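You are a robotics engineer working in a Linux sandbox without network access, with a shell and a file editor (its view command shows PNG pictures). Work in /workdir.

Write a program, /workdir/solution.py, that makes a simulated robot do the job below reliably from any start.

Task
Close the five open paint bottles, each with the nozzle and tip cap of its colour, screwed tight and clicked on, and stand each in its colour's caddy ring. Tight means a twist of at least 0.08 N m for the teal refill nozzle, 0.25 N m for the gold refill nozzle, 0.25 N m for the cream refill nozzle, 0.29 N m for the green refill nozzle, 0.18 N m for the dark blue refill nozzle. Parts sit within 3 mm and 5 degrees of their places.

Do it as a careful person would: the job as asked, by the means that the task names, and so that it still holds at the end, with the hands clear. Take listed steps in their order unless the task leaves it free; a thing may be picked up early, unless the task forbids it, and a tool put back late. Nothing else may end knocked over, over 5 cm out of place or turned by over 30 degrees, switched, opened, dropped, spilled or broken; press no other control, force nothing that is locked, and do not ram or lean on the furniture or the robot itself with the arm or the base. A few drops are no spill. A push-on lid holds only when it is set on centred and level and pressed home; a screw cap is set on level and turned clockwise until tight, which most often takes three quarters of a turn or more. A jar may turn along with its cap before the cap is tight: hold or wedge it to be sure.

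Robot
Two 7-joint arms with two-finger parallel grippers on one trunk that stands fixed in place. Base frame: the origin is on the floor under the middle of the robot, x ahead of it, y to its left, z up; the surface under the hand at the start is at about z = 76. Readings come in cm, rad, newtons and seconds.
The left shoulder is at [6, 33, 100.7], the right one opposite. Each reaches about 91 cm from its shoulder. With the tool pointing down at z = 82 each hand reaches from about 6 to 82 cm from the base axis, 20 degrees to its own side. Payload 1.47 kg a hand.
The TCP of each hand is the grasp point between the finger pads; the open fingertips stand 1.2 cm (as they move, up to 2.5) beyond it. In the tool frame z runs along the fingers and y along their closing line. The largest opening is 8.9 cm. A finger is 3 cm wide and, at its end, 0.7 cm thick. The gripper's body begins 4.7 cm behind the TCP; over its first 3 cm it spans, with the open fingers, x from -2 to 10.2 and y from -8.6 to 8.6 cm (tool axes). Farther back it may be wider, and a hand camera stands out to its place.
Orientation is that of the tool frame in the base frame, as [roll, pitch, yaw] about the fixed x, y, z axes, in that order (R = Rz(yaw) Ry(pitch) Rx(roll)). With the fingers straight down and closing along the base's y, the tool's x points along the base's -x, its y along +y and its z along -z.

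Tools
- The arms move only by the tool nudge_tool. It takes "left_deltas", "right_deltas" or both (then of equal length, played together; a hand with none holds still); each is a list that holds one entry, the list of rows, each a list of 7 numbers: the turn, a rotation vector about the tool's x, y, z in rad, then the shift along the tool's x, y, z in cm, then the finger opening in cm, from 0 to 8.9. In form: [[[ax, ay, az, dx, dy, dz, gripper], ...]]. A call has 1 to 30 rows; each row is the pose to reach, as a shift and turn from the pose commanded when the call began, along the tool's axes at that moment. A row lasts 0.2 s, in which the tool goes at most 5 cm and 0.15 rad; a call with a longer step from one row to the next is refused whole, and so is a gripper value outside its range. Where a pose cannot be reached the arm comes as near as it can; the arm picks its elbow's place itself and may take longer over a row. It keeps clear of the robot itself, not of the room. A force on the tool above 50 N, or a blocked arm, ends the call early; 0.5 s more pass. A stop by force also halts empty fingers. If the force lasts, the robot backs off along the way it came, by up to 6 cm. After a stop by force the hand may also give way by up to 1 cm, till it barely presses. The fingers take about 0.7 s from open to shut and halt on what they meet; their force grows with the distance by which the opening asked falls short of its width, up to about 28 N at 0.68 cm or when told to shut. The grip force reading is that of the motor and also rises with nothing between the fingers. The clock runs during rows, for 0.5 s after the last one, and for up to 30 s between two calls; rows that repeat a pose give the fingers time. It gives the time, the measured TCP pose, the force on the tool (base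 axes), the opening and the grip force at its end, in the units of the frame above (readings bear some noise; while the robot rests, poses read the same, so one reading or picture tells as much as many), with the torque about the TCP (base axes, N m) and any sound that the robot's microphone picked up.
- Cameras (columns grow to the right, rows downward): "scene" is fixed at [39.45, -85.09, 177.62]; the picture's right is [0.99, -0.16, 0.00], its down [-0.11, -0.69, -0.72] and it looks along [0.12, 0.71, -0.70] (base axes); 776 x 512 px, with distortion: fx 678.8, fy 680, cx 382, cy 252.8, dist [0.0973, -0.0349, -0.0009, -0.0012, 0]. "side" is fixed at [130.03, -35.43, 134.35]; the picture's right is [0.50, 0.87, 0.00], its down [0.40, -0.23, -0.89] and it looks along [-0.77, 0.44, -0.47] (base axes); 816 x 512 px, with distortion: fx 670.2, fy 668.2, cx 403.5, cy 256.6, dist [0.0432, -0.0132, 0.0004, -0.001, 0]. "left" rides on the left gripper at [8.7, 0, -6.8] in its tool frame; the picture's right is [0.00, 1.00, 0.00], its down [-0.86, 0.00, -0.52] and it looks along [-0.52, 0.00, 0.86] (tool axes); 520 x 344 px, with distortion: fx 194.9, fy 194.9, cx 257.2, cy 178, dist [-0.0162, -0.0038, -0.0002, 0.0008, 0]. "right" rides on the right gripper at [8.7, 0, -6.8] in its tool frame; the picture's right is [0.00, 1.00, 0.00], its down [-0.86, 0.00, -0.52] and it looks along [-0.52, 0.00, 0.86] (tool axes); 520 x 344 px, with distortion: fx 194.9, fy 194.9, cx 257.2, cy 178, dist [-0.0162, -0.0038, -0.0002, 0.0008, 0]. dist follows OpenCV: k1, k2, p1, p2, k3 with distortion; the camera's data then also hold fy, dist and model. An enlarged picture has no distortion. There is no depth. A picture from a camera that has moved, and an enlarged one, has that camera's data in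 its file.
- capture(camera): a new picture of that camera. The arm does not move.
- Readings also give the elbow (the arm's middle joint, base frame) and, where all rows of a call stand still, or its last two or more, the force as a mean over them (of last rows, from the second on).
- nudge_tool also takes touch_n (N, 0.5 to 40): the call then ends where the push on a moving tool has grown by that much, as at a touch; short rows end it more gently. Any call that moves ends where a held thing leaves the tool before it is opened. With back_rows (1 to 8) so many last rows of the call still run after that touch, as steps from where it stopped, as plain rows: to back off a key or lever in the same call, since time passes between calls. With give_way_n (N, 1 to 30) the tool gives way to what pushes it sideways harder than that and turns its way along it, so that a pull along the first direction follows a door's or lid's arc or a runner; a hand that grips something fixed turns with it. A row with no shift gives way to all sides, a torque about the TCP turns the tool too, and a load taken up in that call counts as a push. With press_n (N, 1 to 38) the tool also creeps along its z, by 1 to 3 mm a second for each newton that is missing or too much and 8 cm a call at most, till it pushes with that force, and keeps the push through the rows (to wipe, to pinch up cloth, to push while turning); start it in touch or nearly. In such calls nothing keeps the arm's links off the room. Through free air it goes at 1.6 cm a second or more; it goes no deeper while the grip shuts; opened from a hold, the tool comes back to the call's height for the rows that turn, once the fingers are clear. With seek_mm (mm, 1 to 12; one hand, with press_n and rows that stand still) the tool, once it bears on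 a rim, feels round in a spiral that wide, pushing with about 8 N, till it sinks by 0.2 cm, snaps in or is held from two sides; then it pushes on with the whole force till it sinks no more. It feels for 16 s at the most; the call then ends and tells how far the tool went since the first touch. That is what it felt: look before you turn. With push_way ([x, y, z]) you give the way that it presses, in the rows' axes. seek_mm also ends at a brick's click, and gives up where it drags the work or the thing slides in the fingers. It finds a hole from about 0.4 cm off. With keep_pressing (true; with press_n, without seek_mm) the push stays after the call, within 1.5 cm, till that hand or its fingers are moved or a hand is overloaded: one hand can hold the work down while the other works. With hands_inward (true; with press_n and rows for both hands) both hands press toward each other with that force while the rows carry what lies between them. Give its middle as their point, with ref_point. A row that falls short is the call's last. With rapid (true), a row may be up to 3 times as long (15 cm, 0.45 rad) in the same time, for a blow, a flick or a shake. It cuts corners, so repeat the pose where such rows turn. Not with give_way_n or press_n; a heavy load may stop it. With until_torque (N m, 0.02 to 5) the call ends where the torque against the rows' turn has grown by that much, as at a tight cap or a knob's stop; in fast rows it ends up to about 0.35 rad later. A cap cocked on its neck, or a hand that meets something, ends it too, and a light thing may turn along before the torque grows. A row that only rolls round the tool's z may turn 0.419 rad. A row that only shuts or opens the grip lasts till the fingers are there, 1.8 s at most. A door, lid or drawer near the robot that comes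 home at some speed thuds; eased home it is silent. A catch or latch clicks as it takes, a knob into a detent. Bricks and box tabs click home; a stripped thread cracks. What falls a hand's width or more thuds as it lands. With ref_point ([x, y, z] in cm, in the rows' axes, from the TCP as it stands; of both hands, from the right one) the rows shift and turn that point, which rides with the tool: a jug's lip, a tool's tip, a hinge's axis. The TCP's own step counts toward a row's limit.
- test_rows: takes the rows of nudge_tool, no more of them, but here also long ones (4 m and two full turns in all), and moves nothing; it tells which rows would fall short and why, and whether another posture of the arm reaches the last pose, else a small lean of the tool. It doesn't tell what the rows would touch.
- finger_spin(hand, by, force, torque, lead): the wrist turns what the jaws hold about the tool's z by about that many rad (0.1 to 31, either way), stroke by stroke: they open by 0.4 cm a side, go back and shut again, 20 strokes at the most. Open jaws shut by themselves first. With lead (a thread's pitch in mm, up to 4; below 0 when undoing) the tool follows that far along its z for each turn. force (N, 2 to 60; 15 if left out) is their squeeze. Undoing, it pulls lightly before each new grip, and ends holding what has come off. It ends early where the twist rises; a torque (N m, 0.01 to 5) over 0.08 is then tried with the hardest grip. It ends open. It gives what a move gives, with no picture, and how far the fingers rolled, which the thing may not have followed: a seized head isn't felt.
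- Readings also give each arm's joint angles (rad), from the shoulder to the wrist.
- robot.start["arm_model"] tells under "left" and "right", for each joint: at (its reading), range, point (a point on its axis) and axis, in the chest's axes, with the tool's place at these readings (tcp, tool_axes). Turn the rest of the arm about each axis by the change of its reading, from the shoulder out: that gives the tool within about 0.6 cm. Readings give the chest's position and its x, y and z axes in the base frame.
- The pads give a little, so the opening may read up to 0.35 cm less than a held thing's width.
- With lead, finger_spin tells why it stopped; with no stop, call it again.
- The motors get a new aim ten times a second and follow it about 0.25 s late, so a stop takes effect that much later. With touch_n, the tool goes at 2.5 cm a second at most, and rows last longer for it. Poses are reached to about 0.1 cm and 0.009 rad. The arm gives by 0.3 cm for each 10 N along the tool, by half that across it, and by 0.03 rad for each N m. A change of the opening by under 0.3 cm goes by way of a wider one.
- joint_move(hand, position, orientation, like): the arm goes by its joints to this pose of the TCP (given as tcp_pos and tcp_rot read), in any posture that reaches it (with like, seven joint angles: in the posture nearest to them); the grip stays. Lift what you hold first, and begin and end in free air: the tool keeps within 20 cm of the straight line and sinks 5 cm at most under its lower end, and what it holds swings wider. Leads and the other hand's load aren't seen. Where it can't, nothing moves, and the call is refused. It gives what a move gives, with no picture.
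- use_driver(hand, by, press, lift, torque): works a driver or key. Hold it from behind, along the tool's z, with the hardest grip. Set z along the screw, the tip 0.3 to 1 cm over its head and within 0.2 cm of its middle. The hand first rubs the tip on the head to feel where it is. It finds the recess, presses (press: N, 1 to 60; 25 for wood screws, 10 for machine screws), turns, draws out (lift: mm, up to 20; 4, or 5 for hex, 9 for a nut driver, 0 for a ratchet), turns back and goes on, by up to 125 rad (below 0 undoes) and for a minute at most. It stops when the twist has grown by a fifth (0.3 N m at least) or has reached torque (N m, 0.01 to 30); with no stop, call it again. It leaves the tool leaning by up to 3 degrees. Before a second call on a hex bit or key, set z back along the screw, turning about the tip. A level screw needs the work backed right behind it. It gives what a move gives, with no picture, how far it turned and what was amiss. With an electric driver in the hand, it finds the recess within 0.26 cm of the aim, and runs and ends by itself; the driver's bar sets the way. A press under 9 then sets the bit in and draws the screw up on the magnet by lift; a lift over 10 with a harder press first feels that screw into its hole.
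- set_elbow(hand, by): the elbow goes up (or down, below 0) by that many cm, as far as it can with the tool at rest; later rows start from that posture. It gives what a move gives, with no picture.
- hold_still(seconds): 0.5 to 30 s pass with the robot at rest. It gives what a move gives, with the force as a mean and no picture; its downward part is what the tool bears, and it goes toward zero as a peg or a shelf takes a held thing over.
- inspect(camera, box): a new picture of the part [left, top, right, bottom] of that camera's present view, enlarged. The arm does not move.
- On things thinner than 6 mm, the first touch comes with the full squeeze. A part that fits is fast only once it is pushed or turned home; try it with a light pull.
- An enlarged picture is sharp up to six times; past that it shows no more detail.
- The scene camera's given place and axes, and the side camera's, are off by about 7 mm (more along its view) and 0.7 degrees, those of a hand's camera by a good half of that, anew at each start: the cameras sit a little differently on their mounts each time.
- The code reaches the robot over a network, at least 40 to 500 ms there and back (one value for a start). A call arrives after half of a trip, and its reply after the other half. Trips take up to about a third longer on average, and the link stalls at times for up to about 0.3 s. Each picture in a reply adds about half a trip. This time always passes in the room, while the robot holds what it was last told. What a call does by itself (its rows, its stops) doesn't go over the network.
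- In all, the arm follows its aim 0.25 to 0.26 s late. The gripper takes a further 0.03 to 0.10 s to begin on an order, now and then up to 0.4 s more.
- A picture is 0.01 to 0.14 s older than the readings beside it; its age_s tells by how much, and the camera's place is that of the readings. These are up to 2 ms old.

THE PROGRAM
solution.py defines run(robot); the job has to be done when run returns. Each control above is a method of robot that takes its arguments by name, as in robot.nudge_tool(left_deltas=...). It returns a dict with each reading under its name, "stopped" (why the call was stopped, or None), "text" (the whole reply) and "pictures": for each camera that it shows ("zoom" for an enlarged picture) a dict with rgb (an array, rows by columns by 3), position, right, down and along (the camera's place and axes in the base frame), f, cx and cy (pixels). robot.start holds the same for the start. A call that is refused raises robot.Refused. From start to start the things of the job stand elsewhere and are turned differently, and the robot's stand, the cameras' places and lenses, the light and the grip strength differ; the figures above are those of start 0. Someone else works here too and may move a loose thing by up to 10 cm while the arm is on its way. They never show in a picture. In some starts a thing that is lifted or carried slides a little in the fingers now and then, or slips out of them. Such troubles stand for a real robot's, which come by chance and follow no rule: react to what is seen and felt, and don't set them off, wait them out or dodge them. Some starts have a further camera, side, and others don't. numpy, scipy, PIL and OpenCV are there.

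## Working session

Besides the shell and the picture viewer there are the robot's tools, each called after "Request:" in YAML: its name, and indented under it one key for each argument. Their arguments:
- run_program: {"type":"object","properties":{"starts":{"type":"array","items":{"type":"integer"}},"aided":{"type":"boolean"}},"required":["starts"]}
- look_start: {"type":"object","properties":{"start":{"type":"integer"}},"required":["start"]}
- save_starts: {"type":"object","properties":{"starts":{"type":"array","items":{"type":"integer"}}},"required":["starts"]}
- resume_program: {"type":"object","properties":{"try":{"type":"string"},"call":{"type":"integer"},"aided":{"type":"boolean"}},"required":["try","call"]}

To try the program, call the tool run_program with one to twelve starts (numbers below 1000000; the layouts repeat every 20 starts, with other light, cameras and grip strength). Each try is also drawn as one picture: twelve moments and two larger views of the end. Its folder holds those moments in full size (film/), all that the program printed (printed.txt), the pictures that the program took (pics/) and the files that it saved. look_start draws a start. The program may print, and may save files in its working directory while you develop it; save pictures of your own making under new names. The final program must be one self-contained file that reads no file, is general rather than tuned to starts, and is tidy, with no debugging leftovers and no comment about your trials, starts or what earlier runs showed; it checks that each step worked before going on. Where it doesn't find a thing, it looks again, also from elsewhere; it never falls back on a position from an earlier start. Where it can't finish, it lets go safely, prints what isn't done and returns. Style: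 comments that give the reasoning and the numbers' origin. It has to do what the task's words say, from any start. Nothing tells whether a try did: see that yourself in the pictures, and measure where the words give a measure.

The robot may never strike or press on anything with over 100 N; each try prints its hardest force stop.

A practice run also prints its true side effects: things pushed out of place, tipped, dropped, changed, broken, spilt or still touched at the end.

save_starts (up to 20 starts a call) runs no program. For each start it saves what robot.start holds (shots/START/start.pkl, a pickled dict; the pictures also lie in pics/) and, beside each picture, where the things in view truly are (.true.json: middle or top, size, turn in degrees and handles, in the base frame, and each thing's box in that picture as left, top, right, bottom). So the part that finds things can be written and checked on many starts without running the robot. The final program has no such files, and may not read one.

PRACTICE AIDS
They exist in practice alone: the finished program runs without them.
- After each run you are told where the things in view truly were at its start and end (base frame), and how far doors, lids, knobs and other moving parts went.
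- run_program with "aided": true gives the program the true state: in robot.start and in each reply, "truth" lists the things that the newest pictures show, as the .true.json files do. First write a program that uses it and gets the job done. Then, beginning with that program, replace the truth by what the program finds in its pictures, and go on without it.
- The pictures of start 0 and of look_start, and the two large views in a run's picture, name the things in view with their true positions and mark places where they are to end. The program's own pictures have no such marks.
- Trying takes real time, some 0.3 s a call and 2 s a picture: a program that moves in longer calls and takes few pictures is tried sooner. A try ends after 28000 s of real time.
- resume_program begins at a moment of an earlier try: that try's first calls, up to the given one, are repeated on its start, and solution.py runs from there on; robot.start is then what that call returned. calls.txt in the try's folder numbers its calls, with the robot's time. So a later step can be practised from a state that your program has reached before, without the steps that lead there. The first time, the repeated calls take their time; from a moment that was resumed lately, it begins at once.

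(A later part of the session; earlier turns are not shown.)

View /tmp/a.png

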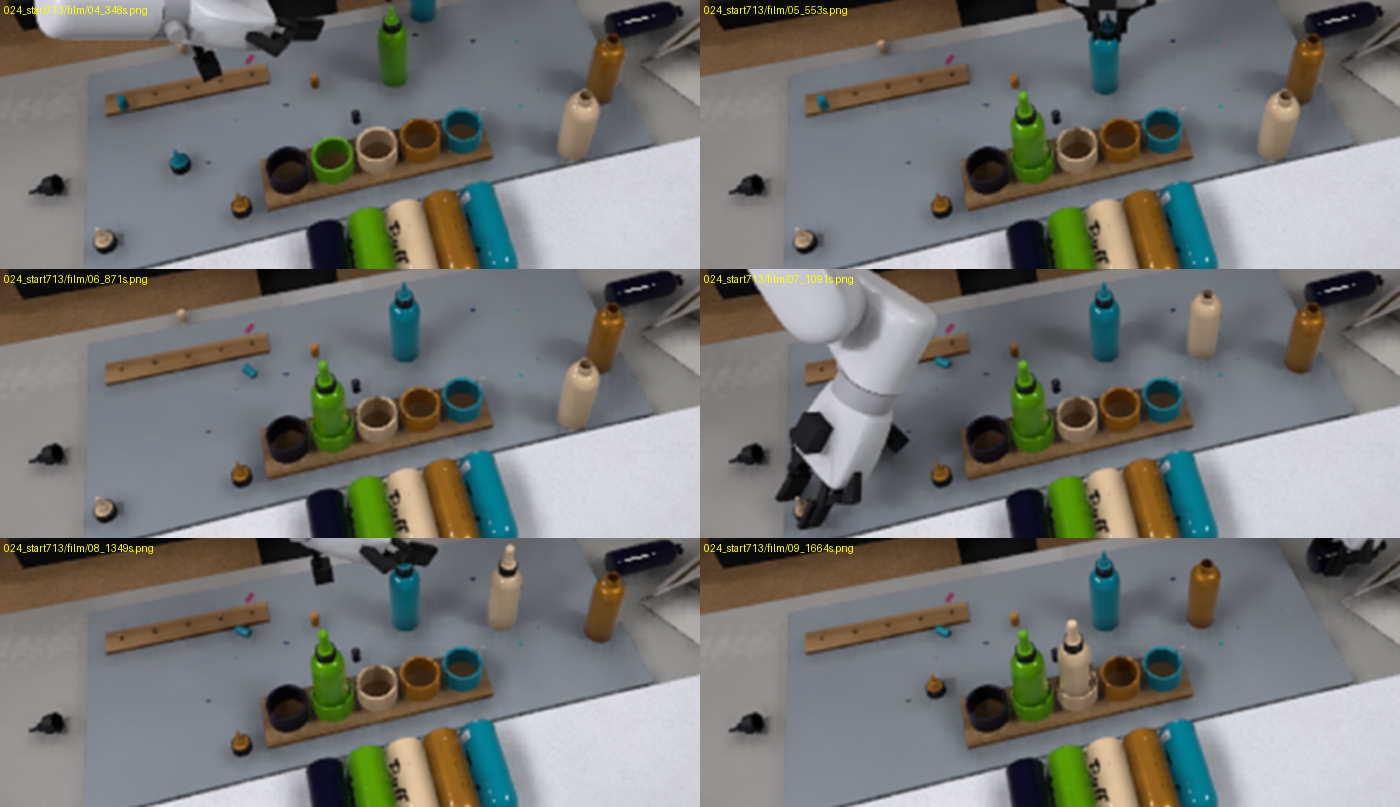

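View /workdir/runs/024_start729/film.png

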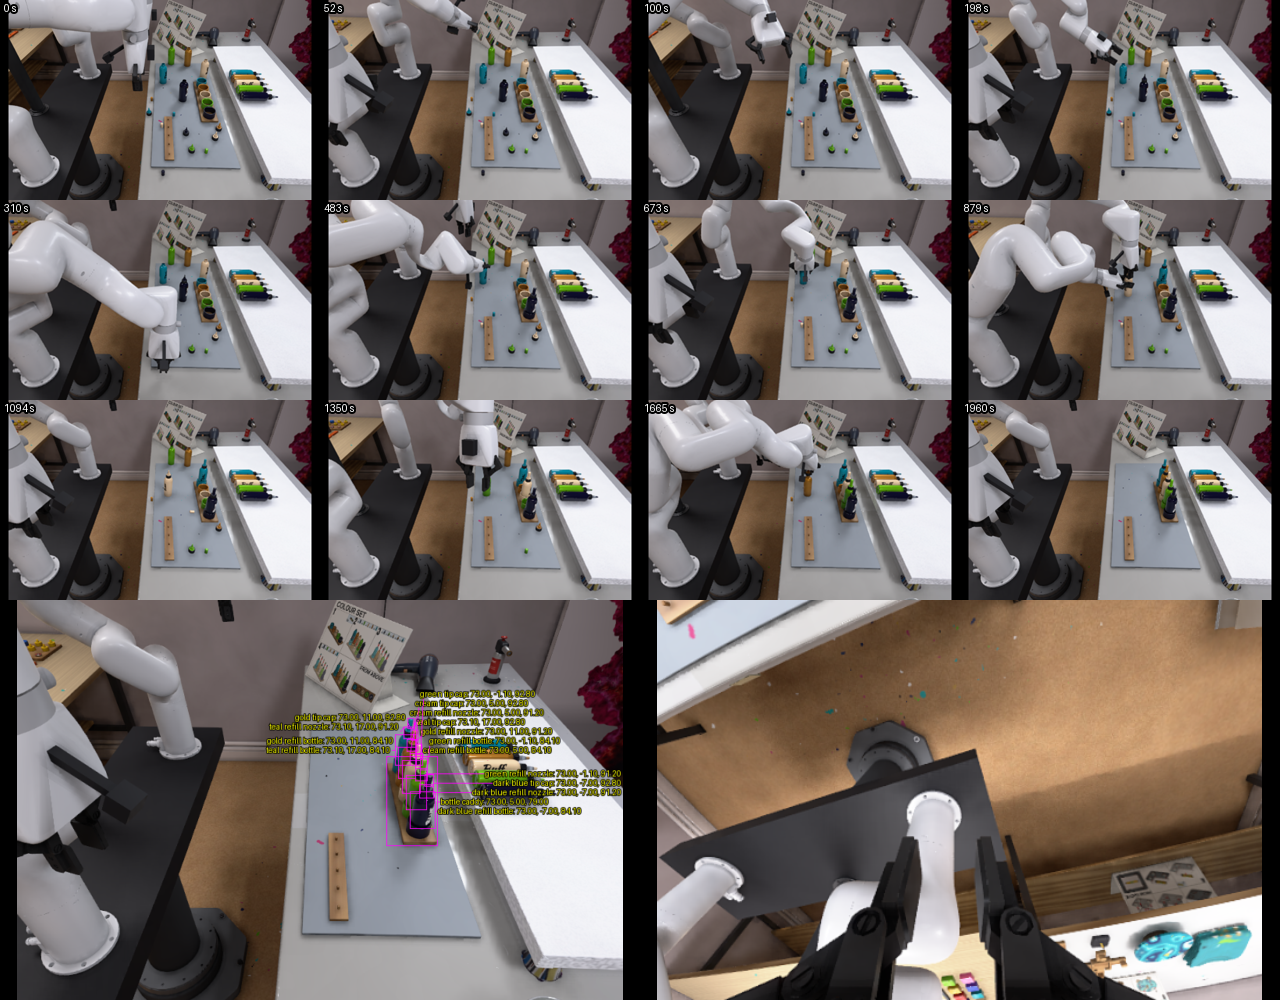

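View /workdir/runs/024_start735/film.png

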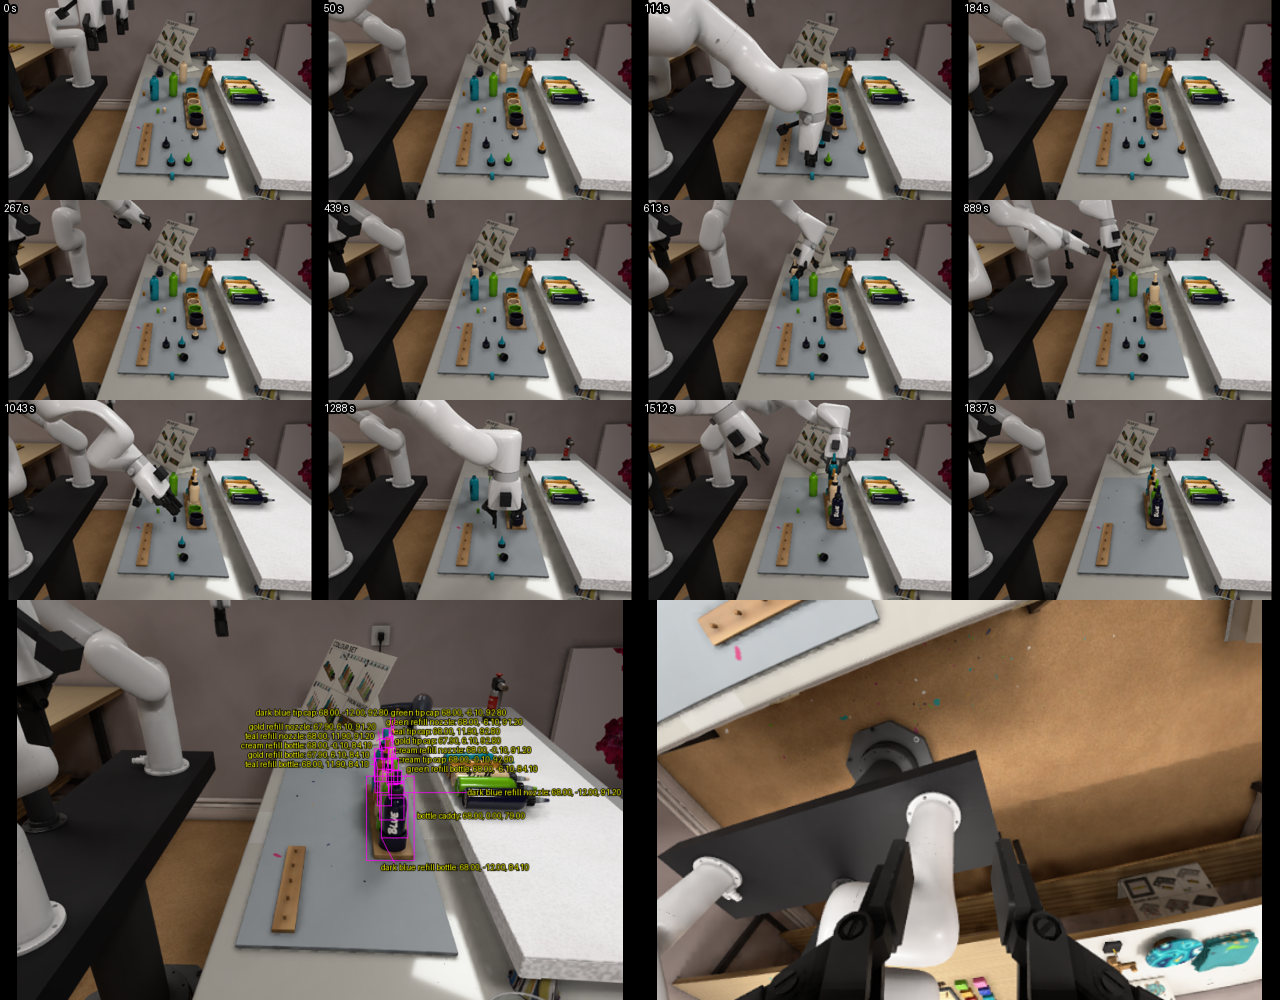

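```bash
cd /workdir && python -m py_compile solution.py && cmp solution.py runs/023_start700/solution.py && cmp solution.py runs/024_start735/solution.py && echo "identical to the tested file"; grep -n "^import\|^from" solution.py; grep -nEi "open\(|pickle|np\.load|imread|imwrite|\.save\(|truth|debug|todo|start [0-9]|trial" solution.py; echo "--"; sed -n 1,25p solution.py
```

```text
identical to the tested file
17:from contextlib import suppress
18:from itertools import product
20:import cv2
21:import numpy as np
22:from scipy import ndimage
23:from scipy.spatial.distance import cdist
24:from scipy.spatial.transform import Rotation
--
"""Close five paint bottles and stand each in its ring of the caddy.

Bottles, nozzles, caps and rings are solids of revolution. The two hand cameras find them by colour
and measure them by fitting their outlines to the edges in the pictures. Then, colour by colour:

1. A bottle that lies, leans or is hard to hold is stood on the mat.
2. The nozzle is set on its neck; one hand holds the bottle while the other screws the nozzle tight.
3. The cap is pressed on till it is heard to snap.
4. The bottle is stood in its ring.

Each step is checked by sight, touch or sound. If one fails, the hands put down what they hold, the
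table is surveyed again, and the work goes on from what is found there.

Lengths are in cm, angles in rad and forces in N, in the base frame unless said otherwise. A pose of
a tool is (p, R): its TCP and its axes. Most functions take whole batches of poses or points.
"""
from contextlib import suppress
from itertools import product

import cv2
import numpy as np
from scipy import ndimage
from scipy.spatial.distance import cdist
from scipy.spatial.transform import Rotation
```

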